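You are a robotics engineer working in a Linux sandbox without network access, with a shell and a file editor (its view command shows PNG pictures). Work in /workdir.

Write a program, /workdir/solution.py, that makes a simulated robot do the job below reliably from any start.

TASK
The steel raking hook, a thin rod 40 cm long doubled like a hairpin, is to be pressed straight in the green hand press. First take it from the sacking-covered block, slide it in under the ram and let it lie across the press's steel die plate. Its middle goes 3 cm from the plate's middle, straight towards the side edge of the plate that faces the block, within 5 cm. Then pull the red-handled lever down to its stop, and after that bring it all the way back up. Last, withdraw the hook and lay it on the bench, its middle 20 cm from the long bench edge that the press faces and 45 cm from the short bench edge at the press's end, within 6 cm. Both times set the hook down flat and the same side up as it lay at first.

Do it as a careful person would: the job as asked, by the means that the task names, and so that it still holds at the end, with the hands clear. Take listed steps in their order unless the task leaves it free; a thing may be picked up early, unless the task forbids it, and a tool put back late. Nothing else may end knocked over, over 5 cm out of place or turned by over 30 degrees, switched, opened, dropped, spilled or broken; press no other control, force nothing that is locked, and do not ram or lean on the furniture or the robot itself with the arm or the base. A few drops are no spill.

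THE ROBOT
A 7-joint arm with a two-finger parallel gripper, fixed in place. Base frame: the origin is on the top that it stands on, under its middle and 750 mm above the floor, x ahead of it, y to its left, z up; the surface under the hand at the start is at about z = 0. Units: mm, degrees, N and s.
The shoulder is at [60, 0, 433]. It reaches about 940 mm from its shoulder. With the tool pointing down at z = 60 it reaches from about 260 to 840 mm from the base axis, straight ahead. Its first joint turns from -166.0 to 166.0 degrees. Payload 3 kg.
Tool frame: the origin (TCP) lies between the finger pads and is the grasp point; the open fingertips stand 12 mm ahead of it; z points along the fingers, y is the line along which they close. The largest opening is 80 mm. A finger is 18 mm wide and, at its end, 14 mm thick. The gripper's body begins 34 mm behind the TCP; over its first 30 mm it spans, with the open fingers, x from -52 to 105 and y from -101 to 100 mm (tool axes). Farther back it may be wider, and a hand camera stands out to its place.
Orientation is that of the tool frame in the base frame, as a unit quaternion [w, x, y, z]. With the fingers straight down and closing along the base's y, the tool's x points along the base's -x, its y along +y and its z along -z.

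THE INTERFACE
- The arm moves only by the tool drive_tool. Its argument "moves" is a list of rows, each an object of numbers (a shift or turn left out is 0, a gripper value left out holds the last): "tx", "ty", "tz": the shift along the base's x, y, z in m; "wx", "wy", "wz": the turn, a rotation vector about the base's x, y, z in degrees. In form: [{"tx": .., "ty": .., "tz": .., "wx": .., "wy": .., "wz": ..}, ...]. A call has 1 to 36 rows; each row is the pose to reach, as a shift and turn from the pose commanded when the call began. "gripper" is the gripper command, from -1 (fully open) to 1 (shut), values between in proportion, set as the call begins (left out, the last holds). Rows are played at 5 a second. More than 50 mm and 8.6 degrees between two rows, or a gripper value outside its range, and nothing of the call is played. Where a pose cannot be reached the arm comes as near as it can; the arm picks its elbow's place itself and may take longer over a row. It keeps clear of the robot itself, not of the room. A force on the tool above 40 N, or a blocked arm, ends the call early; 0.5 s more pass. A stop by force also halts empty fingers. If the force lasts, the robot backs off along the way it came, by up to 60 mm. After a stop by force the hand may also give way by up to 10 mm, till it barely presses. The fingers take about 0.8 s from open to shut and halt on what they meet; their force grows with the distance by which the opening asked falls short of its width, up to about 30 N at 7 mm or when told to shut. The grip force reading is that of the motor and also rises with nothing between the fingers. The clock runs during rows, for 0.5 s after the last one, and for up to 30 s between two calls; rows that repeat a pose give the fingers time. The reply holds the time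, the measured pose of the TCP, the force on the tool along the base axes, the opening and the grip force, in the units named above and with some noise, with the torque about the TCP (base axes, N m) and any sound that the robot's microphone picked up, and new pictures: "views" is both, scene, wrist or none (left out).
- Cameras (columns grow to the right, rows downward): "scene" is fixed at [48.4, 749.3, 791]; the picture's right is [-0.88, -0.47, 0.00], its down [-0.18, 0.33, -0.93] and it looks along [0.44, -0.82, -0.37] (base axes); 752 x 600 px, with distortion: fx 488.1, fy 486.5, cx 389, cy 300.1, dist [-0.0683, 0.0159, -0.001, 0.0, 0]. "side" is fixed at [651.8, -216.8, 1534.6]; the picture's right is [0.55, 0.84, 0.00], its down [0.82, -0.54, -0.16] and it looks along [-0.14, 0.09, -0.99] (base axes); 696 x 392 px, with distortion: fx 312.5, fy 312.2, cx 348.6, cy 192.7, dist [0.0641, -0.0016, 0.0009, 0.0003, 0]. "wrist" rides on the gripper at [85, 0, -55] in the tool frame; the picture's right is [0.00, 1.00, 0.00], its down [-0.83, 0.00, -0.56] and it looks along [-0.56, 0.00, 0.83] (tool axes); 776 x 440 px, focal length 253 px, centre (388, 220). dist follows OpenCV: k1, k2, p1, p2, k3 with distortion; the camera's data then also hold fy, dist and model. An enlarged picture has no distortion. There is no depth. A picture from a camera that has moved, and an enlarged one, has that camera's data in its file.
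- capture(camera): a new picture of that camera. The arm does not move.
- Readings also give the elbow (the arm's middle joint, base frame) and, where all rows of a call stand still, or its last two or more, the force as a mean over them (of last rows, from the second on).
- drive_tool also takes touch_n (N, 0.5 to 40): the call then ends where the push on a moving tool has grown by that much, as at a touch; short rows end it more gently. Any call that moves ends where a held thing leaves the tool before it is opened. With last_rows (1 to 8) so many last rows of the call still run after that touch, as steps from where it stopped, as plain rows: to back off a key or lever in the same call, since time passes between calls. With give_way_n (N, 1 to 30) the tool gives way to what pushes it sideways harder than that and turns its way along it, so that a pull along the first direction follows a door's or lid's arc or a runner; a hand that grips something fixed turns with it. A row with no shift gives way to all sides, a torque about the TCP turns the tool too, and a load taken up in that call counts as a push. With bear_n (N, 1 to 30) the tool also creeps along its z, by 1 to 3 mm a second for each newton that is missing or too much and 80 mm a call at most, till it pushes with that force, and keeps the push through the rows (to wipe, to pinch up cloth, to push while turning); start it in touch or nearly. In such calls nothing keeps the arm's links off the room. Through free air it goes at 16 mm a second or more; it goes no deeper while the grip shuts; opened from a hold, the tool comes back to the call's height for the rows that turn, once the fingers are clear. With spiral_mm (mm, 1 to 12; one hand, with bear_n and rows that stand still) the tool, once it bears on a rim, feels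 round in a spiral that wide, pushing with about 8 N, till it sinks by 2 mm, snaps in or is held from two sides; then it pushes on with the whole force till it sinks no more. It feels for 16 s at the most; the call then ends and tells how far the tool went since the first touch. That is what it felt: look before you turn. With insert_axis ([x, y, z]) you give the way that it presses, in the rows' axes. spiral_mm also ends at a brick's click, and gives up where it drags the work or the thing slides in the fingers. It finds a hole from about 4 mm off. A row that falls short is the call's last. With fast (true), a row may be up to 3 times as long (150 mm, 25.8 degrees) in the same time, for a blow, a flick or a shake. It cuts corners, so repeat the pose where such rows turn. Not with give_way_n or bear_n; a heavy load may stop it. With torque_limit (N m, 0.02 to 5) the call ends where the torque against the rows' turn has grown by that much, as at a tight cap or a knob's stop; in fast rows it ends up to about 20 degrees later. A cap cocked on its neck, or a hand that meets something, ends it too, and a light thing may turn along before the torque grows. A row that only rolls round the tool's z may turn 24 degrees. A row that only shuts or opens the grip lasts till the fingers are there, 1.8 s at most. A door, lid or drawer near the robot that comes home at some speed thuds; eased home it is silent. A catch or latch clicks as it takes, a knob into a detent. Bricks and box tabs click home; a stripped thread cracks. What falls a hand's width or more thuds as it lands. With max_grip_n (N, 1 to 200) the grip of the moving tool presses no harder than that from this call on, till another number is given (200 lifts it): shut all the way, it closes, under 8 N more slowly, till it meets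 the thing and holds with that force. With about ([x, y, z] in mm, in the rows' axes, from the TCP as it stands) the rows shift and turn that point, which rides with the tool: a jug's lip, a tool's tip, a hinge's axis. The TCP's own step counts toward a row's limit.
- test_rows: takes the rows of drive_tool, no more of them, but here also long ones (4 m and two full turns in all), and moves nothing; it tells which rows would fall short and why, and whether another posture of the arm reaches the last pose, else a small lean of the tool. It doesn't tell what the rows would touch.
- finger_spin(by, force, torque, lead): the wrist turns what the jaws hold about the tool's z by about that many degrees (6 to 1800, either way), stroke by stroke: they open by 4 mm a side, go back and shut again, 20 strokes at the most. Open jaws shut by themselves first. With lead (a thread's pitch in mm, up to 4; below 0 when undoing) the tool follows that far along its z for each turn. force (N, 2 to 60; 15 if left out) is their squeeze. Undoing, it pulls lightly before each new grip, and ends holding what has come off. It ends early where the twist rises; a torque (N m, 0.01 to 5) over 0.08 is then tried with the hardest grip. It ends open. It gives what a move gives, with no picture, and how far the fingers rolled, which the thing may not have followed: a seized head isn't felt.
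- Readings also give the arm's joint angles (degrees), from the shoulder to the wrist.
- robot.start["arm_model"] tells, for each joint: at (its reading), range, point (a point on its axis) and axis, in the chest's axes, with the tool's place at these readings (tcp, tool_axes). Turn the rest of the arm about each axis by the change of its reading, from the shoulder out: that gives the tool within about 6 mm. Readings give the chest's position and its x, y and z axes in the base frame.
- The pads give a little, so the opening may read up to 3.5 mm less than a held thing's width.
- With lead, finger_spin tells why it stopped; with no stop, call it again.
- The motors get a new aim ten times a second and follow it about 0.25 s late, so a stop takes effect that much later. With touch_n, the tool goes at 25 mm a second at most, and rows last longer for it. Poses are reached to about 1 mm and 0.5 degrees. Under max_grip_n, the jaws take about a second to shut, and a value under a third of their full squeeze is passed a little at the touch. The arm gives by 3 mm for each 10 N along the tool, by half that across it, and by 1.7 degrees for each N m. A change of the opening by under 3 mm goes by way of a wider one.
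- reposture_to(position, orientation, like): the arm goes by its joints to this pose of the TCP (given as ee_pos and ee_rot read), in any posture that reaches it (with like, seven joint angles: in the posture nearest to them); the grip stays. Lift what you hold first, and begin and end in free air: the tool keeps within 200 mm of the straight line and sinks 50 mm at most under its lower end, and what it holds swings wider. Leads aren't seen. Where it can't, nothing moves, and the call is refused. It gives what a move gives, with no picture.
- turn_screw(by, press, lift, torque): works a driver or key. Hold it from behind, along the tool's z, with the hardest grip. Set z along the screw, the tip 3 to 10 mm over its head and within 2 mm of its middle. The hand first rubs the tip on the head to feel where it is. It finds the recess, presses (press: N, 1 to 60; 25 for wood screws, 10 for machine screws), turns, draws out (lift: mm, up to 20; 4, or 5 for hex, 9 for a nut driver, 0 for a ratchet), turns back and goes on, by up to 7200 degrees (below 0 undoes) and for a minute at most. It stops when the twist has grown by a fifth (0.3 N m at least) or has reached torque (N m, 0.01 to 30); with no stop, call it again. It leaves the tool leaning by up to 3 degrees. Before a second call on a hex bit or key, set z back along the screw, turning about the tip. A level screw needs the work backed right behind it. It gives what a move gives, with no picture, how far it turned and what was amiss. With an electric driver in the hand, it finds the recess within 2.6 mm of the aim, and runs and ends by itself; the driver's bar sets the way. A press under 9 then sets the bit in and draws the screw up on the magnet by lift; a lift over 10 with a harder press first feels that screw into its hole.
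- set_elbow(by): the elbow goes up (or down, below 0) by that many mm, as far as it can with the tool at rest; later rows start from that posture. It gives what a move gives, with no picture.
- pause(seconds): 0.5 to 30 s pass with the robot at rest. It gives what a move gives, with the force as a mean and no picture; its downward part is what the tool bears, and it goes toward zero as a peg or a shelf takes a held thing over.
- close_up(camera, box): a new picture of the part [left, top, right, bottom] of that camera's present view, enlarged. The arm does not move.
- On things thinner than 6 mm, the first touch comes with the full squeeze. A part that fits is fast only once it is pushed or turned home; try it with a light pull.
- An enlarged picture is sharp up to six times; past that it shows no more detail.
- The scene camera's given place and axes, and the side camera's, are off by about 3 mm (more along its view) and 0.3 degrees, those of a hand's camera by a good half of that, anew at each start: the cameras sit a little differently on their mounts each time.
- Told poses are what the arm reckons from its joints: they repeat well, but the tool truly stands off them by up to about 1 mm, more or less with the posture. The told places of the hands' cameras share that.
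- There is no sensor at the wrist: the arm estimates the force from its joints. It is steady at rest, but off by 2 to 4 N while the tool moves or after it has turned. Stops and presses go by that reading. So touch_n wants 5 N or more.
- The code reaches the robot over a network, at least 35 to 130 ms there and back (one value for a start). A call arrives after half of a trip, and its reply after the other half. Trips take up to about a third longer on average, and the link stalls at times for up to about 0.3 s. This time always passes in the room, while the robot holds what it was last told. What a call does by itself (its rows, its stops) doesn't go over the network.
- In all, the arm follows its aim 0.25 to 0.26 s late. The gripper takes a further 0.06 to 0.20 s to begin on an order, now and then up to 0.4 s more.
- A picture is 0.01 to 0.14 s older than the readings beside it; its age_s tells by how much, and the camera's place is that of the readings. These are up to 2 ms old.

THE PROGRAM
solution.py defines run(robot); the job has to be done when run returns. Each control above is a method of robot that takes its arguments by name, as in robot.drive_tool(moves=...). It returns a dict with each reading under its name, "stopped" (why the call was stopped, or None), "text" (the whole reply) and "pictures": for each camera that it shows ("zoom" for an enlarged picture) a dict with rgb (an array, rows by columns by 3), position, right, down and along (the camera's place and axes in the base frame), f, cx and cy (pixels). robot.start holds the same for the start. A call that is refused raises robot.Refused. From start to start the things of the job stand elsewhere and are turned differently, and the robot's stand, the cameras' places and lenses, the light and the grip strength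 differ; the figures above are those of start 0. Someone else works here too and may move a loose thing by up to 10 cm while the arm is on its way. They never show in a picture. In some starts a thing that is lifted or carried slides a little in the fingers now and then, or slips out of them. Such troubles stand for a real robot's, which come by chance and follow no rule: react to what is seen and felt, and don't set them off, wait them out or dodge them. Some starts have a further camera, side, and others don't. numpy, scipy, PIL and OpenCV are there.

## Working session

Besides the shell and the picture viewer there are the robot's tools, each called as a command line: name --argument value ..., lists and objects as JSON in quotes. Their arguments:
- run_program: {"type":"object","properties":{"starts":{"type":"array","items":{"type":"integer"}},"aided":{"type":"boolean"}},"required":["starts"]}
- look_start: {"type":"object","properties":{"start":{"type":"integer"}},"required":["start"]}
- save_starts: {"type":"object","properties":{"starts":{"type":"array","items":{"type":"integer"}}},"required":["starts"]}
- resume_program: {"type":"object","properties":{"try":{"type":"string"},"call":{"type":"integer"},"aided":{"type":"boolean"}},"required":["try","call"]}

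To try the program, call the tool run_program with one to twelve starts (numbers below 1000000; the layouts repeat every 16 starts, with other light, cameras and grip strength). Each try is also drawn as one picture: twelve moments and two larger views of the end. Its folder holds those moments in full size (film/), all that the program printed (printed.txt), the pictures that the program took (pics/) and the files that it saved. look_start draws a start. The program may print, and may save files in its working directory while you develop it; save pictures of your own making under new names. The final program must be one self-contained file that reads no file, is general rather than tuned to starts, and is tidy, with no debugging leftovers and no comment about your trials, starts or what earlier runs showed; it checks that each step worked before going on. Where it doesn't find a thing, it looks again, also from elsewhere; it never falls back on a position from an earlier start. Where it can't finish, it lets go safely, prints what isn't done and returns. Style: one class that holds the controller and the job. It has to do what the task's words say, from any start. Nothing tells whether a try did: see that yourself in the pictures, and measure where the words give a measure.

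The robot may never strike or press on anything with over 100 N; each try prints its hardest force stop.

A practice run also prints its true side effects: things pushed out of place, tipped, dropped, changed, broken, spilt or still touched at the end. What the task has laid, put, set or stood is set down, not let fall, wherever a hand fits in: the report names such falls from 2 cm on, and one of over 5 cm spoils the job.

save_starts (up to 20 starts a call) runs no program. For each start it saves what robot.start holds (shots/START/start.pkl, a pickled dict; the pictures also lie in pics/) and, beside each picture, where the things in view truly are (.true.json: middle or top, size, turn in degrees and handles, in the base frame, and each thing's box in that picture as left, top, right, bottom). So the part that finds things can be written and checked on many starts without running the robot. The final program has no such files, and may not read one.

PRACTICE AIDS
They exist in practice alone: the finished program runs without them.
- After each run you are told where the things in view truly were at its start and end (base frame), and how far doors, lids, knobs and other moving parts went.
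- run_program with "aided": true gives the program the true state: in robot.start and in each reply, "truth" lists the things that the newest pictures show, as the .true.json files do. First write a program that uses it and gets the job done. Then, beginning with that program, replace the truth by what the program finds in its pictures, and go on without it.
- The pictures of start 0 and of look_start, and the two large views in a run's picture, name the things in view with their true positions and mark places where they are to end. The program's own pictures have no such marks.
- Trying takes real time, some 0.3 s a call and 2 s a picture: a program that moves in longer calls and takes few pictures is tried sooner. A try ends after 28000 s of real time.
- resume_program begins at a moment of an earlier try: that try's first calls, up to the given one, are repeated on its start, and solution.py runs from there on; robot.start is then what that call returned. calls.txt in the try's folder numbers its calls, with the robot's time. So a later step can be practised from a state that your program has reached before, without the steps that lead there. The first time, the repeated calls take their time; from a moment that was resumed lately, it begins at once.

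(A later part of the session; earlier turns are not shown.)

View /workdir/runs/025_start25/film.png

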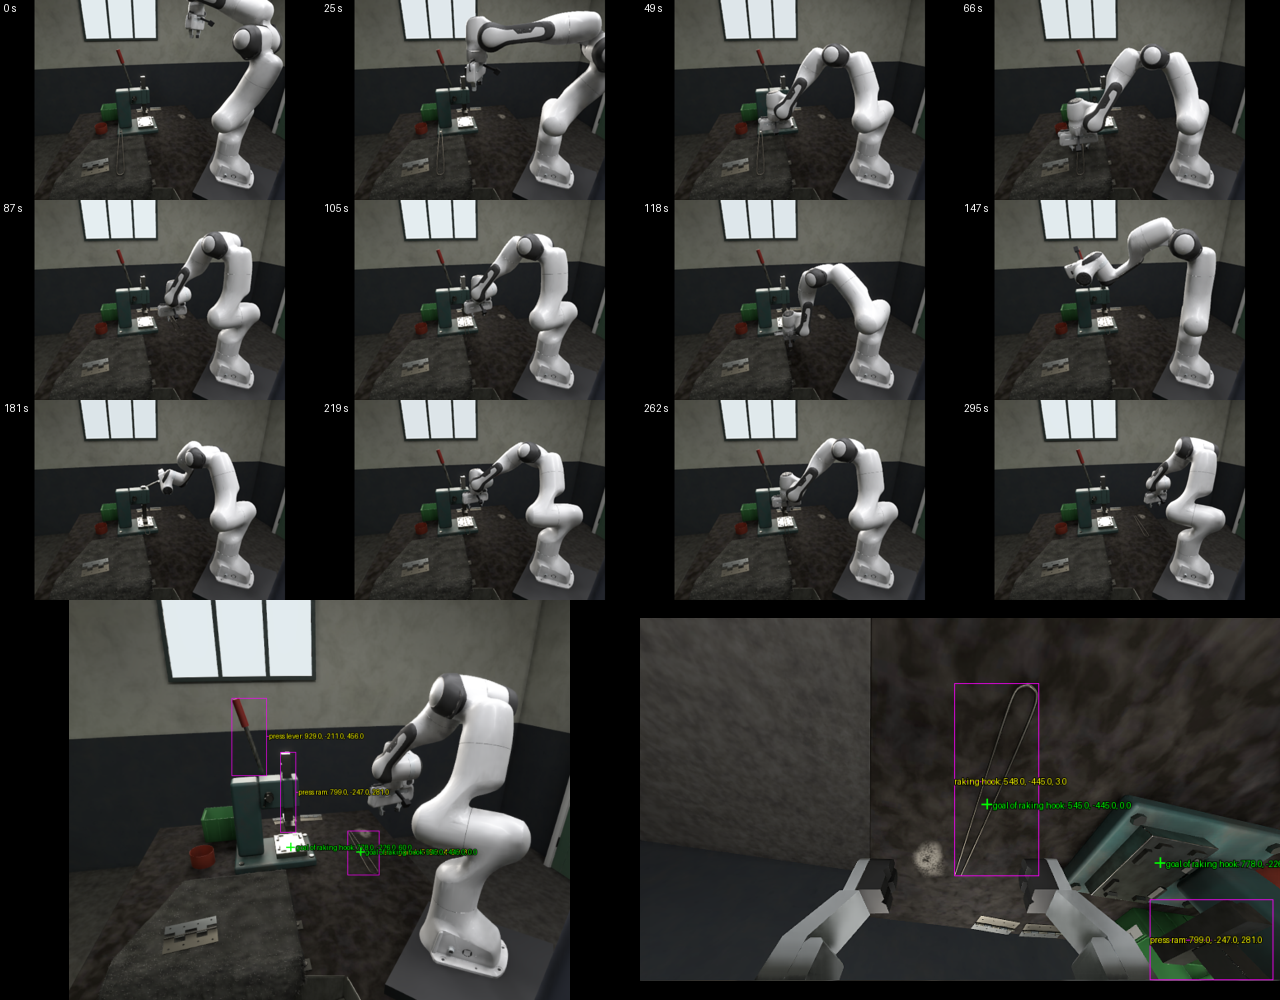

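run_program --starts '[32,33,34,35,36,37,38,39,40,41,42,43]' --aided true

```text
start 32: the program ran to its end; ended at 291 s after 145 calls; force stops 0; side effects: none; picture: runs/026_start32/film.png
truly, at the start (base frame, mm): raking hook middle [532.0, 199.0, 188.0], turned -24.0 degrees; press die top [799.0, -247.0, 62.0], turned -45.0 degrees; press lever middle [929.0, -211.0, 456.0], turned to -0.0 degrees (shut 0.0, open 85.0); bench's press end top [516.0, -474.0, 0.0], turned -45.0 degrees
truly, at the end (base frame, mm): raking hook middle [548.0, -435.0, 3.0], turned -43.0 degrees; press die top [799.0, -247.0, 62.0], turned -45.0 degrees; press lever middle [929.0, -211.0, 456.0], turned to -0.0 degrees (shut 0.0, open 85.0); bench's press end top [516.0, -474.0, 0.0], turned -45.0 degrees; press ram middle [799.0, -247.0, 281.0], slid to 0.0 (shut 0.0, open 86.0)
truly, parts that move: press lever turns from 0 (shut) to 85 (open) degrees: -0 at the start, -0 to 81.8 on the way, -0 at the end; press ram slides from 0 (shut) to 86 (open) mm: -0 at the start, -0 to 82.8 on the way, 0 at the end; hinge's free leaf turns from 178 (shut) to 0 (open) degrees: -0 at the start, -0 to -0 on the way, -0 at the end; hinge's free leaf turns from 178 (shut) to 0 (open) degrees: -0 at the start, -0 to -0 on the way, -0 at the end; hinge's free leaf turns from 178 (shut) to 0 (open) degrees: -0 at the start, -0 to -0 on the way, -0 at the end
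hook lies across the die plate, 2 mm from its place
lever pulled by 82 degrees and brought back up
hook lies on the bench, 4 mm from its place
done

start 33: the program ran to its end; ended at 290 s after 142 calls; force stops 0; side effects: none; picture: runs/026_start33/film.png
truly, at the start (base frame, mm): raking hook middle [585.0, 250.0, 188.0], turned -43.0 degrees; press die top [799.0, -247.0, 62.0], turned -45.0 degrees; press lever middle [929.0, -211.0, 456.0], turned to -0.0 degrees (shut 0.0, open 85.0); bench's press end top [516.0, -474.0, 0.0], turned -45.0 degrees
truly, at the end (base frame, mm): raking hook middle [548.0, -442.0, 3.0], turned -43.0 degrees; press die top [799.0, -247.0, 62.0], turned -45.0 degrees; press lever middle [929.0, -211.0, 456.0], turned to -0.0 degrees (shut 0.0, open 85.0); bench's press end top [516.0, -474.0, 0.0], turned -45.0 degrees; press ram middle [799.0, -247.0, 281.0], slid to 0.0 (shut 0.0, open 86.0)
truly, parts that move: press lever turns from 0 (shut) to 85 (open) degrees: -0 at the start, -0 to 81.7 on the way, -0 at the end; press ram slides from 0 (shut) to 86 (open) mm: -0 at the start, -0 to 82.7 on the way, 0 at the end; hinge's free leaf turns from 178 (shut) to 0 (open) degrees: -0 at the start, -0 to -0 on the way, -0 at the end; hinge's free leaf turns from 178 (shut) to 0 (open) degrees: -0 at the start, -0 to -0 on the way, -0 at the end; hinge's free leaf turns from 178 (shut) to 0 (open) degrees: -0 at the start, -0 to -0 on the way, -0 at the end
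hook lies across the die plate, 2 mm from its place
lever pulled by 82 degrees and brought back up
hook lies on the bench, 2 mm from its place
done

start 34: the program ran to its end; ended at 304 s after 144 calls; force stops 0; side effects: none; picture: runs/026_start34/film.png
truly, at the start (base frame, mm): raking hook middle [498.0, 234.0, 188.0], turned -57.0 degrees; press die top [799.0, -247.0, 62.0], turned -45.0 degrees; press lever middle [929.0, -211.0, 456.0], turned to -0.0 degrees (shut 0.0, open 85.0); bench's press end top [516.0, -474.0, 0.0], turned -45.0 degrees
truly, at the end (base frame, mm): raking hook middle [549.0, -444.0, 3.0], turned -44.0 degrees; press die top [799.0, -247.0, 62.0], turned -45.0 degrees; press lever middle [929.0, -211.0, 456.0], turned to -0.0 degrees (shut 0.0, open 85.0); bench's press end top [516.0, -474.0, 0.0], turned -45.0 degrees; press ram middle [799.0, -247.0, 281.0], slid to 0.0 (shut 0.0, open 86.0)
truly, parts that move: press lever turns from 0 (shut) to 85 (open) degrees: -0 at the start, -0 to 81.9 on the way, -0 at the end; press ram slides from 0 (shut) to 86 (open) mm: -0 at the start, -0 to 82.8 on the way, 0 at the end; hinge's free leaf turns from 178 (shut) to 0 (open) degrees: -0 at the start, -0 to -0 on the way, -0 at the end; hinge's free leaf turns from 178 (shut) to 0 (open) degrees: -0 at the start, -0 to -0 on the way, -0 at the end; hinge's free leaf turns from 178 (shut) to 0 (open) degrees: -0 at the start, -0 to -0 on the way, -0 at the end
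hook lies across the die plate, 1 mm from its place
lever pulled by 82 degrees and brought back up
hook lies on the bench, 2 mm from its place
done

start 35: the program ran to its end; ended at 293 s after 144 calls; force stops 0; side effects: none; picture: runs/026_start35/film.png
truly, at the start (base frame, mm): raking hook middle [523.0, 199.0, 188.0], turned -40.0 degrees; press die top [799.0, -247.0, 62.0], turned -45.0 degrees; press lever middle [929.0, -211.0, 456.0], turned to -0.0 degrees (shut 0.0, open 85.0); bench's press end top [516.0, -474.0, 0.0], turned -45.0 degrees
truly, at the end (base frame, mm): raking hook middle [551.0, -443.0, 3.0], turned -43.0 degrees; press die top [799.0, -247.0, 62.0], turned -45.0 degrees; press lever middle [929.0, -211.0, 456.0], turned to -0.0 degrees (shut 0.0, open 85.0); bench's press end top [516.0, -474.0, 0.0], turned -45.0 degrees; press ram middle [799.0, -247.0, 281.0], slid to 0.0 (shut 0.0, open 86.0)
truly, parts that move: press lever turns from 0 (shut) to 85 (open) degrees: -0 at the start, -0 to 81.9 on the way, -0 at the end; press ram slides from 0 (shut) to 86 (open) mm: -0 at the start, -0 to 82.9 on the way, 0 at the end; hinge's free leaf turns from 178 (shut) to 0 (open) degrees: -0 at the start, -0 to -0 on the way, -0 at the end; hinge's free leaf turns from 178 (shut) to 0 (open) degrees: -0 at the start, -0 to -0 on the way, -0 at the end; hinge's free leaf turns from 178 (shut) to 0 (open) degrees: -0 at the start, -0 to -0 on the way, -0 at the end
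hook lies across the die plate, 1 mm from its place
lever pulled by 82 degrees and brought back up
hook lies on the bench, 2 mm from its place
done

start 36: the program ran to its end; ended at 308 s after 143 calls; force stops 0; side effects: none; picture: runs/026_start36/film.png
truly, at the start (base frame, mm): raking hook middle [457.0, 208.0, 188.0], turned -51.0 degrees; press die top [799.0, -247.0, 62.0], turned -45.0 degrees; press lever middle [929.0, -211.0, 456.0], turned to -0.0 degrees (shut 0.0, open 85.0); bench's press end top [516.0, -474.0, 0.0], turned -45.0 degrees
truly, at the end (base frame, mm): raking hook middle [547.0, -439.0, 3.0], turned -43.0 degrees; press die top [799.0, -247.0, 62.0], turned -45.0 degrees; press lever middle [929.0, -211.0, 456.0], turned to -0.0 degrees (shut 0.0, open 85.0); bench's press end top [516.0, -474.0, 0.0], turned -45.0 degrees; press ram middle [799.0, -247.0, 281.0], slid to 0.0 (shut 0.0, open 86.0)
truly, parts that move: press lever turns from 0 (shut) to 85 (open) degrees: -0 at the start, -0 to 81.8 on the way, -0 at the end; press ram slides from 0 (shut) to 86 (open) mm: -0 at the start, -0 to 82.8 on the way, 0 at the end; hinge's free leaf turns from 178 (shut) to 0 (open) degrees: -0 at the start, -0 to -0 on the way, -0 at the end; hinge's free leaf turns from 178 (shut) to 0 (open) degrees: -0 at the start, -0 to -0 on the way, -0 at the end; hinge's free leaf turns from 178 (shut) to 0 (open) degrees: -0 at the start, -0 to -0 on the way, -0 at the end
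hook lies across the die plate, 1 mm from its place
lever pulled by 82 degrees and brought back up
hook lies on the bench, 3 mm from its place
done

start 37: the program ran to its end; ended at 303 s after 143 calls; force stops 0; side effects: none; picture: runs/026_start37/film.png
truly, at the start (base frame, mm): raking hook middle [440.0, 235.0, 188.0], turned -49.0 degrees; press die top [799.0, -247.0, 62.0], turned -45.0 degrees; press lever middle [929.0, -211.0, 456.0], turned to -0.0 degrees (shut 0.0, open 85.0); bench's press end top [516.0, -474.0, 0.0], turned -45.0 degrees
truly, at the end (base frame, mm): raking hook middle [550.0, -441.0, 3.0], turned -43.0 degrees; press die top [799.0, -247.0, 62.0], turned -45.0 degrees; press lever middle [929.0, -211.0, 456.0], turned to -0.0 degrees (shut 0.0, open 85.0); bench's press end top [516.0, -474.0, 0.0], turned -45.0 degrees; press ram middle [799.0, -247.0, 281.0], slid to 0.0 (shut 0.0, open 86.0)
truly, parts that move: press lever turns from 0 (shut) to 85 (open) degrees: -0 at the start, -0 to 81.8 on the way, -0 at the end; press ram slides from 0 (shut) to 86 (open) mm: -0 at the start, -0 to 82.8 on the way, 0 at the end; hinge's free leaf turns from 178 (shut) to 0 (open) degrees: -0 at the start, -0 to -0 on the way, -0 at the end; hinge's free leaf turns from 178 (shut) to 0 (open) degrees: -0 at the start, -0 to -0 on the way, -0 at the end; hinge's free leaf turns from 178 (shut) to 0 (open) degrees: -0 at the start, -0 to -0 on the way, -0 at the end
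hook lies across the die plate, 1 mm from its place
lever pulled by 82 degrees and brought back up
hook lies on the bench, 2 mm from its place
done

start 38: the program ran to its end; ended at 294 s after 144 calls; force stops 0; side effects: none; picture: runs/026_start38/film.png
truly, at the start (base frame, mm): raking hook middle [503.0, 190.0, 188.0], turned -42.0 degrees; press die top [799.0, -247.0, 62.0], turned -45.0 degrees; press lever middle [929.0, -211.0, 456.0], turned to -0.0 degrees (shut 0.0, open 85.0); bench's press end top [516.0, -474.0, 0.0], turned -45.0 degrees
truly, at the end (base frame, mm): raking hook middle [554.0, -439.0, 3.0], turned -43.0 degrees; press die top [799.0, -247.0, 62.0], turned -45.0 degrees; press lever middle [929.0, -211.0, 456.0], turned to -0.0 degrees (shut 0.0, open 85.0); bench's press end top [516.0, -474.0, 0.0], turned -45.0 degrees; press ram middle [799.0, -247.0, 281.0], slid to 0.0 (shut 0.0, open 86.0)
truly, parts that move: press lever turns from 0 (shut) to 85 (open) degrees: -0 at the start, -0 to 81.7 on the way, -0 at the end; press ram slides from 0 (shut) to 86 (open) mm: -0 at the start, -0 to 82.6 on the way, 0 at the end; hinge's free leaf turns from 178 (shut) to 0 (open) degrees: -0 at the start, -0 to -0 on the way, -0 at the end; hinge's free leaf turns from 178 (shut) to 0 (open) degrees: -0 at the start, -0 to -0 on the way, -0 at the end; hinge's free leaf turns from 178 (shut) to 0 (open) degrees: -0 at the start, -0 to -0 on the way, -0 at the end
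hook lies across the die plate, 1 mm from its place
lever pulled by 82 degrees and brought back up
hook lies on the bench, 3 mm from its place
done

start 39: the program ran to its end; ended at 299 s after 143 calls; force stops 1, the hardest at 40 N; side effects: none; picture: runs/026_start39/film.png
truly, at the start (base frame, mm): raking hook middle [503.0, 190.0, 188.0], turned -42.0 degrees; press die top [799.0, -247.0, 62.0], turned -45.0 degrees; press lever middle [929.0, -211.0, 456.0], turned to -0.0 degrees (shut 0.0, open 85.0); bench's press end top [516.0, -474.0, 0.0], turned -45.0 degrees
truly, at the end (base frame, mm): raking hook middle [557.0, -438.0, 3.0], turned -43.0 degrees; press die top [799.0, -247.0, 62.0], turned -45.0 degrees; press lever middle [929.0, -211.0, 456.0], turned to -0.0 degrees (shut 0.0, open 85.0); bench's press end top [516.0, -474.0, 0.0], turned -45.0 degrees; press ram middle [799.0, -247.0, 281.0], slid to 0.0 (shut 0.0, open 86.0)
truly, parts that move: press lever turns from 0 (shut) to 85 (open) degrees: -0 at the start, -0 to 81.8 on the way, -0 at the end; press ram slides from 0 (shut) to 86 (open) mm: -0 at the start, -0 to 82.8 on the way, 0 at the end; hinge's free leaf turns from 178 (shut) to 0 (open) degrees: -0 at the start, -0 to -0 on the way, -0 at the end; hinge's free leaf turns from 178 (shut) to 0 (open) degrees: -0 at the start, -0 to -0 on the way, -0 at the end; hinge's free leaf turns from 178 (shut) to 0 (open) degrees: -0 at the start, -0 to -0 on the way, -0 at the end
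hook lies across the die plate, 2 mm from its place
lever pulled by 82 degrees and brought back up
hook lies on the bench, 3 mm from its place
done

start 40: the program ran to its end; ended at 303 s after 145 calls; force stops 0; side effects: none; picture: runs/026_start40/film.png
truly, at the start (base frame, mm): raking hook middle [479.0, 167.0, 188.0], turned -44.0 degrees; press die top [799.0, -247.0, 62.0], turned -45.0 degrees; press lever middle [929.0, -211.0, 456.0], turned to -0.0 degrees (shut 0.0, open 85.0); bench's press end top [516.0, -474.0, 0.0], turned -45.0 degrees
truly, at the end (base frame, mm): raking hook middle [551.0, -442.0, 3.0], turned -43.0 degrees; press die top [799.0, -247.0, 62.0], turned -45.0 degrees; press lever middle [929.0, -211.0, 456.0], turned to -0.0 degrees (shut 0.0, open 85.0); bench's press end top [516.0, -474.0, 0.0], turned -45.0 degrees; press ram middle [799.0, -247.0, 281.0], slid to 0.0 (shut 0.0, open 86.0)
truly, parts that move: press lever turns from 0 (shut) to 85 (open) degrees: -0 at the start, -0 to 81.7 on the way, -0 at the end; press ram slides from 0 (shut) to 86 (open) mm: -0 at the start, -0 to 82.7 on the way, 0 at the end; hinge's free leaf turns from 178 (shut) to 0 (open) degrees: -0 at the start, -0 to -0 on the way, -0 at the end
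hook lies across the die plate, 3 mm from its place
lever pulled by 81 degrees and brought back up
hook lies on the bench, 2 mm from its place
done

start 41: the program ran to its end; ended at 303 s after 144 calls; force stops 0; side effects: none; picture: runs/026_start41/film.png
truly, at the start (base frame, mm): raking hook middle [580.0, 245.0, 188.0], turned -42.0 degrees; press die top [799.0, -247.0, 62.0], turned -45.0 degrees; press lever middle [929.0, -211.0, 456.0], turned to -0.0 degrees (shut 0.0, open 85.0); bench's press end top [516.0, -474.0, 0.0], turned -45.0 degrees
truly, at the end (base frame, mm): raking hook middle [546.0, -437.0, 3.0], turned -43.0 degrees; press die top [799.0, -247.0, 62.0], turned -45.0 degrees; press lever middle [929.0, -211.0, 456.0], turned to -0.0 degrees (shut 0.0, open 85.0); bench's press end top [516.0, -474.0, 0.0], turned -45.0 degrees; press ram middle [799.0, -247.0, 281.0], slid to 0.0 (shut 0.0, open 86.0)
truly, parts that move: press lever turns from 0 (shut) to 85 (open) degrees: -0 at the start, -0 to 81.9 on the way, -0 at the end; press ram slides from 0 (shut) to 86 (open) mm: -0 at the start, -0 to 82.8 on the way, 0 at the end
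hook lies across the die plate, 1 mm from its place
lever pulled by 82 degrees and brought back up
hook lies on the bench, 0 mm from its place
done

start 42: the program ran to its end; ended at 303 s after 144 calls; force stops 0; side effects: none; picture: runs/026_start42/film.png
truly, at the start (base frame, mm): raking hook middle [534.0, 201.0, 188.0], turned -36.0 degrees; press die top [799.0, -247.0, 62.0], turned -45.0 degrees; press lever middle [929.0, -211.0, 456.0], turned to -0.0 degrees (shut 0.0, open 85.0); bench's press end top [516.0, -474.0, 0.0], turned -45.0 degrees
truly, at the end (base frame, mm): raking hook middle [553.0, -445.0, 3.0], turned -43.0 degrees; press die top [799.0, -247.0, 62.0], turned -45.0 degrees; press lever middle [929.0, -211.0, 456.0], turned to -0.0 degrees (shut 0.0, open 85.0); bench's press end top [516.0, -474.0, 0.0], turned -45.0 degrees; press ram middle [799.0, -247.0, 281.0], slid to 0.0 (shut 0.0, open 86.0)
truly, parts that move: press lever turns from 0 (shut) to 85 (open) degrees: -0 at the start, -0 to 81.8 on the way, -0 at the end; press ram slides from 0 (shut) to 86 (open) mm: -0 at the start, -0 to 82.8 on the way, 0 at the end; hinge's free leaf turns from 178 (shut) to 0 (open) degrees: -0 at the start, -0 to -0 on the way, -0 at the end; hinge's free leaf turns from 178 (shut) to 0 (open) degrees: -0 at the start, -0 to -0 on the way, -0 at the end; hinge's free leaf turns from 178 (shut) to 0 (open) degrees: -0 at the start, -0 to -0 on the way, -0 at the end
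hook lies across the die plate, 2 mm from its place
lever pulled by 82 degrees and brought back up
hook lies on the bench, 4 mm from its place
done

start 43: the program ran to its end; ended at 298 s after 142 calls; force stops 0; side effects: none; picture: runs/026_start43/film.png
truly, at the start (base frame, mm): raking hook middle [503.0, 190.0, 188.0], turned -42.0 degrees; press die top [799.0, -247.0, 62.0], turned -45.0 degrees; press lever middle [929.0, -211.0, 456.0], turned to -0.0 degrees (shut 0.0, open 85.0); bench's press end top [516.0, -474.0, 0.0], turned -45.0 degrees
truly, at the end (base frame, mm): raking hook middle [550.0, -444.0, 3.0], turned -43.0 degrees; press die top [799.0, -247.0, 62.0], turned -45.0 degrees; press lever middle [929.0, -211.0, 456.0], turned to -0.0 degrees (shut 0.0, open 85.0); bench's press end top [516.0, -474.0, 0.0], turned -45.0 degrees; press ram middle [799.0, -247.0, 281.0], slid to 0.0 (shut 0.0, open 86.0)
truly, parts that move: press lever turns from 0 (shut) to 85 (open) degrees: -0 at the start, -0 to 81.9 on the way, -0 at the end; press ram slides from 0 (shut) to 86 (open) mm: -0 at the start, -0 to 82.9 on the way, 0 at the end; hinge's free leaf turns from 178 (shut) to 0 (open) degrees: -0 at the start, -0 to -0 on the way, -0 at the end
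hook lies across the die plate, 1 mm from its place
lever pulled by 82 degrees and brought back up
hook lies on the bench, 1 mm from its place
done
```

```bash
cd /workdir; cat > dev/scan.py <<'E'
import sys,glob,re,numpy as np
def nums(l): return np.array(re.search(r'\[(.*?)\]',l).group(1).split(),float)
for d in sorted(sum((glob.glob(f'runs/{a}_start*') for a in sys.argv[1:]),[])):
    L=open(d+'/trace.txt').read().split('\n')
    sc=lambda k:[float(re.search(r'\] ([\d.]+)',l).group(1)) if '[' in l.split('(')[0] else 0 for l in L if l.strip().startswith(k)]
    held=[l for l in L if 'held [' in l]
    dev=[]
    for l in held:
        h=nums(l); at=nums(l[l.index(' at '):]); m=re.search(r', (\d+)\)$',l.strip())
        dev.append(f'{h[4]:.0f}'+(f'/{int(m.group(1))-abs(at[4]):+.0f}' if m else ''))
    grip=max(float(re.search(r'gap [\d.]+ ([\d.]+)',l).group(1)) for l in L if ' gap ' in l)
    print(d[5:],'press',min(sc('press_guess')[1:]),'die',sc('fit_die')[-1],'spot',min(sc('spot_hook')),'merge',min(sc('merge_hook')),'edges',sum('bench_edge' in l for l in L),'grip',grip,'held',' '.join(dev))
    step=''
    for l in L:
        if l and l[0]!=' ': step=l
        if 'passed its limit' in l or 'blocked' in l or 'left the tool' in l: print('      ',step,l[:75],l[l.find('stopped'):][:70])
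E
python dev/scan.py 025 026
```

```text
025_start17 press 0.77 die 0.77 spot 0.91 merge 0.97 edges 2 grip 21.5 held 0/-0 0/-0 0/+0 1/+1 0/+0 -0/+0
025_start20 press 0.76 die 0.73 spot 0.94 merge 0.89 edges 2 grip 25.5 held -0/-1 -0/+0 0/+0 1/+0 0/+0 -0/-0
025_start21 press 0.78 die 0.78 spot 0.94 merge 0.91 edges 2 grip 36.6 held -0/-0 0/-0 1/+0 1/+2 1/+0 1/+0
025_start24 press 0.78 die 0.76 spot 0.94 merge 0.94 edges 2 grip 28.7 held -1/-1 0/-0 0/+0 0/+1 1/+1 0/+0
025_start25 press 0.78 die 0.77 spot 0.94 merge 0.94 edges 2 grip 24.6 held 0/-0 0/+1 0/-0 -4/+2 0/+0 0/+3
025_start30 press 0.64 die 0.76 spot 0.96 merge 0.93 edges 2 grip 32.5 held 1/-1 -0/-0 0/+1 1/+1 1/+1 0/+0
026_start32 press 0.65 die 0.59 spot 0.96 merge 0.93 edges 2 grip 44.4 held -3/-4 -2/+2 -1/+1 -2/+1 -2/-2 1/-1
026_start33 press 0.77 die 0.75 spot 0.94 merge 0.94 edges 2 grip 26.7 held 0/-0 -0/-0 0/-0 1/+1 0/-0 0/+0
026_start34 press 0.73 die 0.77 spot 0.94 merge 0.94 edges 2 grip 42.5 held 0/-0 0/-0 1/+0 2/+1 1/+1 -0/-1
026_start35 press 0.75 die 0.76 spot 0.91 merge 0.91 edges 2 grip 38.5 held -0/-0 -0/+1 0/+0 1/+1 0/+0 -0/-1
026_start36 press 0.77 die 0.8 spot 0.91 merge 0.89 edges 2 grip 45.4 held -0/-0 -0/+1 0/+0 2/+2 1/+0 0/-0
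026_start37 press 0.69 die 0.75 spot 0.94 merge 0.86 edges 2 grip 44.6 held 0/-0 0/+4 1/+2 0/+1 0/+0 1/+1
026_start38 press 0.75 die 0.72 spot 0.74 merge 0.93 edges 2 grip 40.7 held -0/-0 0/-0 1/+1 1/+0 0/+2 0/+5
026_start39 press 0.66 die 0.77 spot 0.94 merge 0.9 edges 2 grip 20.5 held -1/-1 -0/-0 0/+0 0/+1 0/+0 0/+0
       swing_lever    #90 drive 204.7 [956.1, -186.4, 591.2] gap 29.9 13.6 F [3.4, 0.3, -1.8]  stopped in row 18: the force on the tool passed its limit at 
026_start40 press 0.76 die 0.85 spot 0.97 merge 0.97 edges 2 grip 22.6 held -1/+1 -0/+1 -0/+1 0/+2 0/+0 -0/+0
026_start41 press 0.68 die 0.73 spot 0.91 merge 0.91 edges 2 grip 29.5 held -0/-0 0/-0 0/+1 1/+2 1/+1 0/+0
026_start42 press 0.75 die 0.75 spot 0.91 merge 0.89 edges 2 grip 42.4 held -1/-1 0/-0 0/+0 1/+1 0/+0 -0/-0
026_start43 press 0.69 die 0.78 spot 0.91 merge 0.91 edges 2 grip 44.5 held -1/-0 0/+0 0/+1 1/+1 1/+1 0/+0
```

```bash
cd /workdir; sed -n '/^work_lever/,/^find_hook/p' runs/026_start39/trace.txt | cut -c1-215; sed -n '/^work_lever/,/^find_hook/p' runs/026_start38/trace.txt | cut -c1-215 | sed -n '10,24p'; grep -E "^ *(8[5-9]|9[0-2])" runs/026_start39/calls.txt | cut -c1-200
```

```text
work_lever
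   #79 drive 143.8 [560.1, -4.4, 322.0] gap 79.9 0.0 F [0.3, -1.2, 0.8] el 748 [-46   1  46 135  -1  44  45]  
   #80 drive 146.0 [559.1, -5.0, 620.5] gap 79.9 0.0 F [-1.0, -0.3, 1.3] el 754 [-49 -14  42 102  10  89  36]  
   #81 repos 149.7 [717.9, 38.3, 627.0] gap 79.9 0.1 F [-4.9, -1.8, -3.6] el 747 [  11    2    5  115 -112   67  -72]  
   v22 look
   see_lever 0.5
   #83 drive 151.9 [889.4, -125.8, 582.2] gap 79.9 0.1 F [-4.9, -0.8, -3.0] el 657 [  -1   32   -3   78 -120   47  -69]  
   #84 drive 154.0 [956.1, -186.7, 591.8] gap 79.9 0.1 F [-4.6, -1.4, -2.1] el 552 [  -9   54    0   42 -111   36  -84]  
   #85 drive 157.8 [956.1, -186.5, 591.7] gap 29.9 13.6 F [-4.1, -1.5, -1.7] el 552 [  -9   54    0   42 -111   36  -84]  
swing_lever
   #86 drive 173.8 [737.4, -403.9, 485.6] gap 30.3 14.1 F [0.4, 3.6, 7.2] el 684 [ -24   25   -4   98 -144   43   26]  
   #87 drive 180.7 [713.7, -428.7, 424.5] gap 30.9 16.0 F [-0.7, 1.6, 4.1] el 672 [ -28   28   -2  101 -148   47   48] stopped in row 25: the force on the tool changed by as much  ['heard: thud']
   #88 drive 183.6 [714.6, -428.6, 423.9] gap 30.9 15.7 F [2.6, 3.5, 5.8] el 672 [ -28   28   -2  101 -148   46   47] stopped in row 11: the force on the tool changed by as much  
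   swing_lever 82.02581881556812
swing_lever
   #89 drive 199.0 [898.3, -243.2, 599.4] gap 30.3 14.0 F [1.2, -1.0, 0.0] el 628 [  -9   39   -5   65 -118   39  -55]  
   #90 drive 204.7 [956.1, -186.4, 591.2] gap 29.9 13.6 F [3.4, 0.3, -1.8] el 552 [  -8   54   -3   42 -110   36  -84] stopped in row 18: the force on the tool passed its limit at 
   #91 drive 206.4 [957.3, -187.3, 592.7] gap 29.9 14.2 F [3.1, -1.2, -4.5] el 547 [  -8   55   -2   40 -109   36  -86] stopped in row 5: the force on the tool changed by as much a 
   swing_lever 0.4128125328962504
   #92 drive 209.9 [957.3, -187.3, 593.1] gap 79.9 0.0 F [1.0, 0.1, -1.7] el 547 [  -8   55   -2   40 -109   36  -85]  
   #93 drive 211.5 [890.9, -124.7, 580.2] gap 79.9 0.1 F [0.7, 0.0, -0.7] el 656 [   2   32   -7   77 -119   46  -69]  
   #94 drive 213.6 [717.0, 38.1, 627.9] gap 79.9 0.0 F [1.4, 0.0, -0.4] el 747 [  17    1   -1  116 -113   66  -71]  
   v23 look
   see_lever 0.5
   #96 repos 217.5 [559.3, -5.2, 620.4] gap 79.9 0.0 F [4.4, 1.1, 2.2] el 755 [-49 -14  42 102  10  89  36]  
find_hook
swing_lever
   #87 drive 171.8 [747.7, -394.3, 505.2] gap 30.0 12.7 F [2.3, 3.4, 3.1] el 686 [ -23   25   -4   96 -142   42   19]  
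   #88 drive 179.5 [712.6, -430.5, 426.8] gap 30.9 16.5 F [0.6, 4.3, 1.9] el 673 [ -28   28   -2  101 -149   48   48] stopped in row 27: the force on the tool changed by as much  ['heard: thud']
   #89 drive 182.4 [712.5, -430.7, 426.4] gap 30.8 15.4 F [1.7, 3.2, 5.5] el 672 [ -28   28   -2  101 -149   48   47] stopped in row 12: the force on the tool changed by as much  
   swing_lever 81.52693562864445
swing_lever
   #90 drive 198.4 [913.9, -229.2, 602.1] gap 30.0 12.7 F [3.9, 2.6, 6.1] el 614 [  -9   42   -5   60 -117   37  -62]  
   #91 drive 203.7 [956.7, -187.0, 591.6] gap 30.0 13.6 F [0.4, -0.7, -1.8] el 549 [  -8   55   -2   41 -109   37  -85] stopped in row 19: the force on the tool changed by as much  
   #92 drive 205.1 [956.8, -187.1, 591.7] gap 30.0 13.1 F [-4.3, 0.5, -0.1] el 549 [  -8   55   -2   41 -109   36  -86] stopped in row 4: the force on the tool changed by as much a 
   swing_lever -0.2785599748215528
   #93 drive 207.4 [956.3, -186.1, 591.2] gap 79.6 0.1 F [0.3, 2.7, 0.8] el 552 [  -8   54   -3   42 -109   36  -86]  
   #94 drive 209.0 [889.8, -125.5, 579.7] gap 79.6 0.0 F [1.0, 1.9, 0.6] el 657 [   2   32   -8   78 -119   45  -69]  
   #95 drive 211.0 [716.0, 34.5, 627.1] gap 79.6 0.1 F [0.4, 2.1, -0.9] el 748 [  17    1   -1  116 -113   66  -71]  
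   v23 look
   see_lever 0.0
85 157.8 s drive_tool
86 173.8 s drive_tool
87 180.7 s drive_tool
88 183.6 s drive_tool
89 199.0 s drive_tool
90 204.7 s drive_tool
91 206.4 s drive_tool
92 209.9 s drive_tool
```

```bash
cd /workdir; python - <<'E'
import glob,re
for d in sorted(glob.glob('runs/02[56]_start*')):
    L=open(d+'/trace.txt').read().split('\n'); out=[]; prev=80
    for l in L:
        m=re.search(r'gap ([\d.]+) ([\d.]+)',l)
        if m:
            g,f=float(m.group(1)),float(m.group(2))
            if prev>50 and 10<g<50: out.append(f'{g}({f:.0f}|{prev})')
            prev=g
    print(d[5:],' '.join(out))
E
```

```text
025_start17 31.9(21|59.9) 30.5(21|59.9) 36.7(21|59.6) 30.0(13|79.8) 36.7(21|59.4) 31.9(21|59.9)
025_start20 31.7(25|60.4) 31.0(25|59.7) 37.0(25|60.1) 30.0(15|79.9) 37.0(25|59.7) 32.0(25|60.1)
025_start21 31.7(36|59.6) 30.4(36|59.6) 36.7(36|60.3) 29.9(14|79.9) 36.7(36|59.4) 31.9(35|59.6)
025_start24 31.9(28|60.3) 30.7(28|59.9) 36.8(27|59.6) 30.2(13|79.8) 37.0(28|59.6) 31.9(28|59.9)
025_start25 31.9(24|60.4) 30.8(23|59.9) 37.0(24|60.4) 29.8(15|80.0) 37.0(24|59.7) 32.1(24|60.0)
025_start30 31.7(32|60.1) 30.8(32|59.6) 36.7(32|59.6) 30.1(12|79.6) 36.5(32|60.1) 31.9(32|59.6)
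026_start32 31.6(44|59.6) 30.4(44|59.6) 36.6(44|60.0) 29.8(13|80.0) 36.4(44|59.6) 31.6(44|59.6)
026_start33 31.8(26|59.6) 30.9(26|59.8) 36.8(26|59.9) 30.0(13|79.8) 36.7(26|59.8) 32.1(26|59.6)
026_start34 31.5(42|59.4) 30.4(42|59.6) 36.5(42|60.5) 30.0(13|79.6) 36.5(42|60.1) 31.9(42|59.6)
026_start35 31.6(38|60.2) 30.9(38|59.8) 37.1(38|59.8) 29.9(15|79.9) 37.1(38|59.8) 32.0(38|59.8)
026_start36 31.5(44|60.4) 30.8(45|59.7) 36.9(45|59.7) 30.0(14|79.4) 36.9(45|60.0) 31.9(45|59.7)
026_start37 31.6(44|60.0) 30.4(44|59.6) 36.7(44|60.2) 30.0(13|79.8) 36.7(44|60.0) 31.6(44|59.6)
026_start38 31.6(40|59.8) 30.4(40|59.5) 36.6(40|60.4) 30.0(12|79.6) 36.8(40|59.5) 31.8(40|59.5)
026_start39 32.0(20|59.8) 30.9(20|59.8) 37.1(20|59.8) 29.9(14|79.9) 36.7(20|59.8) 32.0(20|59.8)
026_start40 32.2(22|60.5) 31.5(22|60.3) 37.1(22|60.2) 29.9(13|79.8) 37.1(22|59.8) 32.1(21|60.1)
026_start41 31.7(29|59.8) 30.4(29|59.6) 36.5(29|60.5) 29.8(14|79.6) 36.5(29|59.6) 31.7(29|59.6)
026_start42 31.7(42|60.2) 30.7(42|59.5) 37.0(42|60.3) 29.9(12|79.5) 36.8(42|59.7) 31.8(42|59.8)
026_start43 31.6(44|60.1) 30.3(44|59.5) 36.6(44|60.3) 30.0(13|79.6) 36.4(44|60.0) 31.6(44|59.5)
```

```bash
cd /workdir; ls; wc -l src/*; cat src/00_head.py src/10_move.py
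```

```text
dev
old
pics
runs
shots
solution.py
src
start0
  157 src/00_head.py
  123 src/10_move.py
   66 src/20_see.py
  161 src/25_press.py
  115 src/30_hook.py
  126 src/50_find.py
  184 src/60_hook.py
   74 src/70_lever.py
   93 src/80_job.py
 1099 total
"""Press the raking hook straight in the hand press and lay it on the bench.

Lengths are in mm, angles in degrees, poses are 4 x 4 matrices.
Press frame: origin in the middle of the die plate's top, x to the side of the
lever, y towards the column, z up.
Hook frame: origin in its middle, x from the loop to the tips, z up.
"""
import cv2
import numpy as np
from scipy.ndimage import median_filter
from scipy.spatial.transform import Rotation

# The job.
DIE_OFFSET = 30.0
FROM_LONG_EDGE = 200.0
FROM_SHORT_EDGE = 450.0

# The hook: one half of the rod's centre line, from the loop's end to a tip.
ROD_RADIUS = 3.0
LOOP = [(-191.8, 4.5), (-186.0, 11.8), (-174.0, 16.0)]
LEG = [(-174.0, 16.4), (-148.0, 17.1), (-40.0, 14.5), (60.0, 11.7), (195.0, 7.3)]

# The press, in its own frame; boxes are (low corner, high corner).
DIE_HEIGHT = 62.0
FOOT = ((-115, -98, -62), (115, 237, -30))
DIE = ((-85, -65, -30), (85, 65, 0))
STOPS = [(np.minimum(a * side, b * side), np.maximum(a * side, b * side))
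         for a, b in (((64, 22, 0), (74, 44, 8)), ((24, 46, 0), (58, 58, 8)))
         for side in np.array([(1, 1, 1), (1, -1, 1), (-1, 1, 1), (-1, -1, 1)])]
FRAME = [((-70, -24, 85), (70, 24, 115)), ((-24, -24, 110), (24, 24, 410)),
         ((-48, -60, 170), (48, 225, 305)), ((-48, 110, -30), (48, 225, 305))]
PIVOT = np.array([68.0, 78.0, 248.0])
LEVER_LEAN = 15.0
HANDLE = (270.0, 380.0)

# The hand takes both legs: at the balance point to carry the hook, further back to slide it.
BALANCE = -3.0
REAR = -100.0
OPENING = 60.0
FINGER_WIDTH = 18.0

# Height of the TCP over the rod: on a flat top only the fingertips reach the rod, which is no hold for a carry.
TIP_GRIP = 9.0
DEEP_GRIP = 1.0

# Where the hook's middle lies, from the block's corner, while the fingers take it beyond the edge.
LEDGE = (-7.0, 70.0)

# The hook's middle in the press frame: x while the grip is changed, y and z on the way there.
OUTSIDE = -140.0
FORECOURT = -170.0
OVER_STOPS = 24.0

# The elbow leans away from the block, which keeps the wrist off its corner when the hand is low.
ELBOW_ASIDE = 25.0

# The log brightness above which a picture shows no detail.
GLARE = 5.48


def pose(at=(0, 0, 0), yaw=0.0, pitch=0.0, roll=0.0):
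    """A shift, then turns about z, the new y and the new x."""
    result = np.eye(4)
    result[:3, :3] = Rotation.from_euler("ZYX", [yaw, pitch, roll], degrees=True).as_matrix()
    result[:3, 3] = at
    return result


def angles(frame):
    """Yaw, pitch and roll of a pose."""
    return Rotation.from_matrix(frame[:3, :3]).as_euler("ZYX", degrees=True)


def apply(frame, points):
    return np.asarray(points, float) @ frame[:3, :3].T + frame[:3, 3]


def inverse(frame):
    return np.linalg.inv(frame)


def unit(vectors):
    return vectors / np.linalg.norm(vectors, axis=-1, keepdims=True)


def wrap(angle):
    return (angle + 180.0) % 360.0 - 180.0


def bearing(vector):
    return np.degrees(np.arctan2(vector[1], vector[0]))


def level(frame):
    """The same place and heading, without any tilt."""
    return pose(frame[:3, 3], angles(frame)[0])


def raised(frame, height):
    return pose((0, 0, height)) @ frame


def hand(at, yaw=0.0):
    """A tool pose with the fingers down and the camera looking along the yaw."""
    return pose(at, yaw, 180.0)


def twist(tool):
    """The hand's heading against the arm's; the wrist allows about -115 to 205."""
    return wrap(bearing(tool[:, 1]) - bearing(tool[:, 3]) - 135.0) + 45.0


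def change(start, goal):
    """Shift and rotation vector, in the base axes, that lead from one pose to another."""
    return goal[:3, 3] - start[:3, 3], Rotation.from_matrix(goal[:3, :3] @ start[:3, :3].T).as_rotvec(degrees=True)


def between(start, goal, share):
    shift, spin = change(start, goal)
    result = pose(start[:3, 3] + share * shift)
    result[:3, :3] = Rotation.from_rotvec(share * spin, degrees=True).as_matrix() @ start[:3, :3]
    return result


def project(picture, points):
    """Pixels (column, row) of points in the base frame; negative where out of sight."""
    ray = np.asarray(points, float) - picture["position"]
    depth = ray @ picture["along"]
    ahead = depth > 1.0
    depth = np.where(ahead, depth, 1.0)
    x, y = ray @ picture["right"] / depth, ray @ picture["down"] / depth
    if picture.get("dist") is not None:
        k1, k2, p1, p2, k3 = picture["dist"]
        r2 = x * x + y * y
        ahead &= r2 < 2.5
        gain = 1 + r2 * (k1 + r2 * (k2 + r2 * k3))
        x, y = (x * gain + 2 * p1 * x * y + p2 * (r2 + 2 * x * x),
                y * gain + p1 * (r2 + 2 * y * y) + 2 * p2 * x * y)
    pixels = np.stack([picture["cx"] + picture["f"] * x,
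                       picture["cy"] + picture.get("fy", picture["f"]) * y], -1) - 0.5
    return np.where(ahead[..., None], pixels, -1e4)


def sample(image, picture, points):
    """Values of an image at the pixels of these points; NaN outside of it."""
    pixels = project(picture, points).astype(np.float32)
    rows = pixels.reshape(-1, pixels.shape[-2], 2)
    values = cv2.remap(image, rows, None, cv2.INTER_LINEAR,
                       borderMode=cv2.BORDER_CONSTANT, borderValue=(np.nan,) * 4)
    return values.reshape(pixels.shape[:-1] + image.shape[2:])


def grid(xs, ys, z):
    x, y = np.meshgrid(xs, ys)
    return np.stack([x, y, np.full(x.shape, float(z))], -1)


class HookPressing:
    """The controller and the job. A step that goes wrong raises RuntimeError and is tried anew."""

    def __init__(self, robot):
        self.robot = robot
        self.state = robot.start
        self.aim = self.tool
        self.press = None
        self.bench_goal = None
        self.hook = None
        self.hook_views = []
        self.block_height = DIE_HEIGHT
        self.block_corner = None
        self.held = None
        self.way_back = None

    # ------------------------------------------------------------ moving and looking

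    @property
    def tool(self):
        result = pose(self.state["ee_pos"])
        result[:3, :3] = Rotation.from_quat(np.roll(self.state["ee_rot"], -1)).as_matrix()
        return result

    @property
    def gap(self):
        return self.state["finger_gap"]

    def in_press(self, frame):
        return inverse(self.press) @ frame

    def is_at(self, goal):
        shift, spin = np.linalg.norm(change(self.tool, goal), axis=1)
        return shift < 6 and spin < 3

    def drive(self, *goals, step=40.0, turn=7.0, **options):
        """Move through these poses in straight lines; gives the reason of an early stop, if any."""
        path = []
        for start, goal in zip((self.aim,) + goals, goals):
            shift, spin = np.linalg.norm(change(start, goal), axis=1)
            count = int(max(shift / step, spin / turn)) + 1
            path += [between(start, goal, (i + 1) / count) for i in range(count)]
        while path:
            part, path = path[:36], path[36:]
            rows = [dict(zip(("tx", "ty", "tz", "wx", "wy", "wz"), np.r_[shift / 1000, spin].tolist()))
                    for shift, spin in (change(self.aim, goal) for goal in part)]
            self.state = self.robot.drive_tool(moves=rows, **options)
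            if not self.state["stopped"] and not self.is_at(part[-1]):
                self.aim = part[-1]
                return "the arm does not reach its goal"
            self.aim = self.tool
            if self.state["stopped"]:
                return self.state["stopped"]
        return None

    def move(self, *goals, **options):
        """Like drive, but the last pose has to be reached."""
        stopped = self.drive(*goals, **options)
        if stopped:
            raise RuntimeError(stopped)

    def travel(self, goal, **options):
        """Move through free air, round the base and the way round that the wrist allows, ending downward."""
        above = raised(goal, np.clip(min(self.aim[2, 3], 400) - goal[2, 3], 0, 120))
        halfway = between(self.aim, above, 0.5)
        if abs(twist(goal) - twist(self.aim)) > 120:
            halfway = hand(halfway[:3, 3], bearing(halfway[:, 3]) + (twist(goal) + twist(self.aim)) / 2)
        halfway[:2, 3] *= max(1.0, 330 / np.linalg.norm(halfway[:2, 3]))
        self.move(halfway, above, goal, **options)

    def rise(self, height):
        """Go straight up, unless the tool is at least this high already."""
        if self.tool[2, 3] < height - 5:
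            self.move(raised(self.tool, height - self.tool[2, 3]))

    def feel_along(self, shift, back=1.0):
        """Go by this shift at most, till something is felt twice at one place; back off and give that place."""
        goal = pose(shift) @ self.tool
        for _ in range(5):
            start = self.tool[:3, 3]
            if not self.drive(goal, step=2.5, touch_n=6) or np.linalg.norm(self.tool[:3, 3] - start) < 1:
                break
        place = self.tool[:3, 3]
        self.move(pose(-back * unit(np.asarray(shift, float))) @ self.tool)
        return place

    def feel_down(self, lowest, back=1.0):
        self.feel_along((0, 0, min(lowest - self.tool[2, 3], -1)), back)

    def set_fingers(self, opening, force=200):
        """Open or shut the fingers to this width, and wait till they are there."""
        for _ in range(3):
            if not self.drive(*[self.tool] * (5 if opening else 8), gripper=1 - opening / 40, max_grip_n=force):
                break

    def reposture(self, goal, like):
        orientation = np.roll(Rotation.from_matrix(goal[:3, :3]).as_quat(), 1)
        self.state = self.robot.reposture_to(position=goal[:3, 3].tolist(), orientation=orientation.tolist(), like=like)
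        self.aim = self.tool
        if self.state["stopped"]:
            raise RuntimeError(self.state["stopped"])

    def lean_elbow(self, aside):
        """Lean the elbow by this angle to the right of the arm, with the tool at the same pose."""
        joints = self.state["joint angles"]
        if abs(joints[2] - aside) > 10:
            self.reposture(self.tool, [bearing(self.tool[:, 3]) - aside, 15, aside, joints[3],
                                       -aside, joints[5], aside - twist(self.tool)])

    def look(self):
        return self.prepare(self.robot.capture(camera="wrist")["pictures"]["wrist"], self.tool, self.gap)

    def zoom(self, view, point, factor):
        """An enlarged picture of the present view around a point."""
        size = np.array(view["grey"].shape[::-1], float)
        corner = np.clip(project(view, point) - size / factor / 2, 0, size - size / factor)
        box = np.r_[corner, corner + size / factor].astype(int).tolist()
        return self.prepare(self.robot.close_up(camera="wrist", box=box)["pictures"]["zoom"], self.tool, self.gap)

    def look_from(self, goal):
        self.travel(goal)
        return self.look()
```

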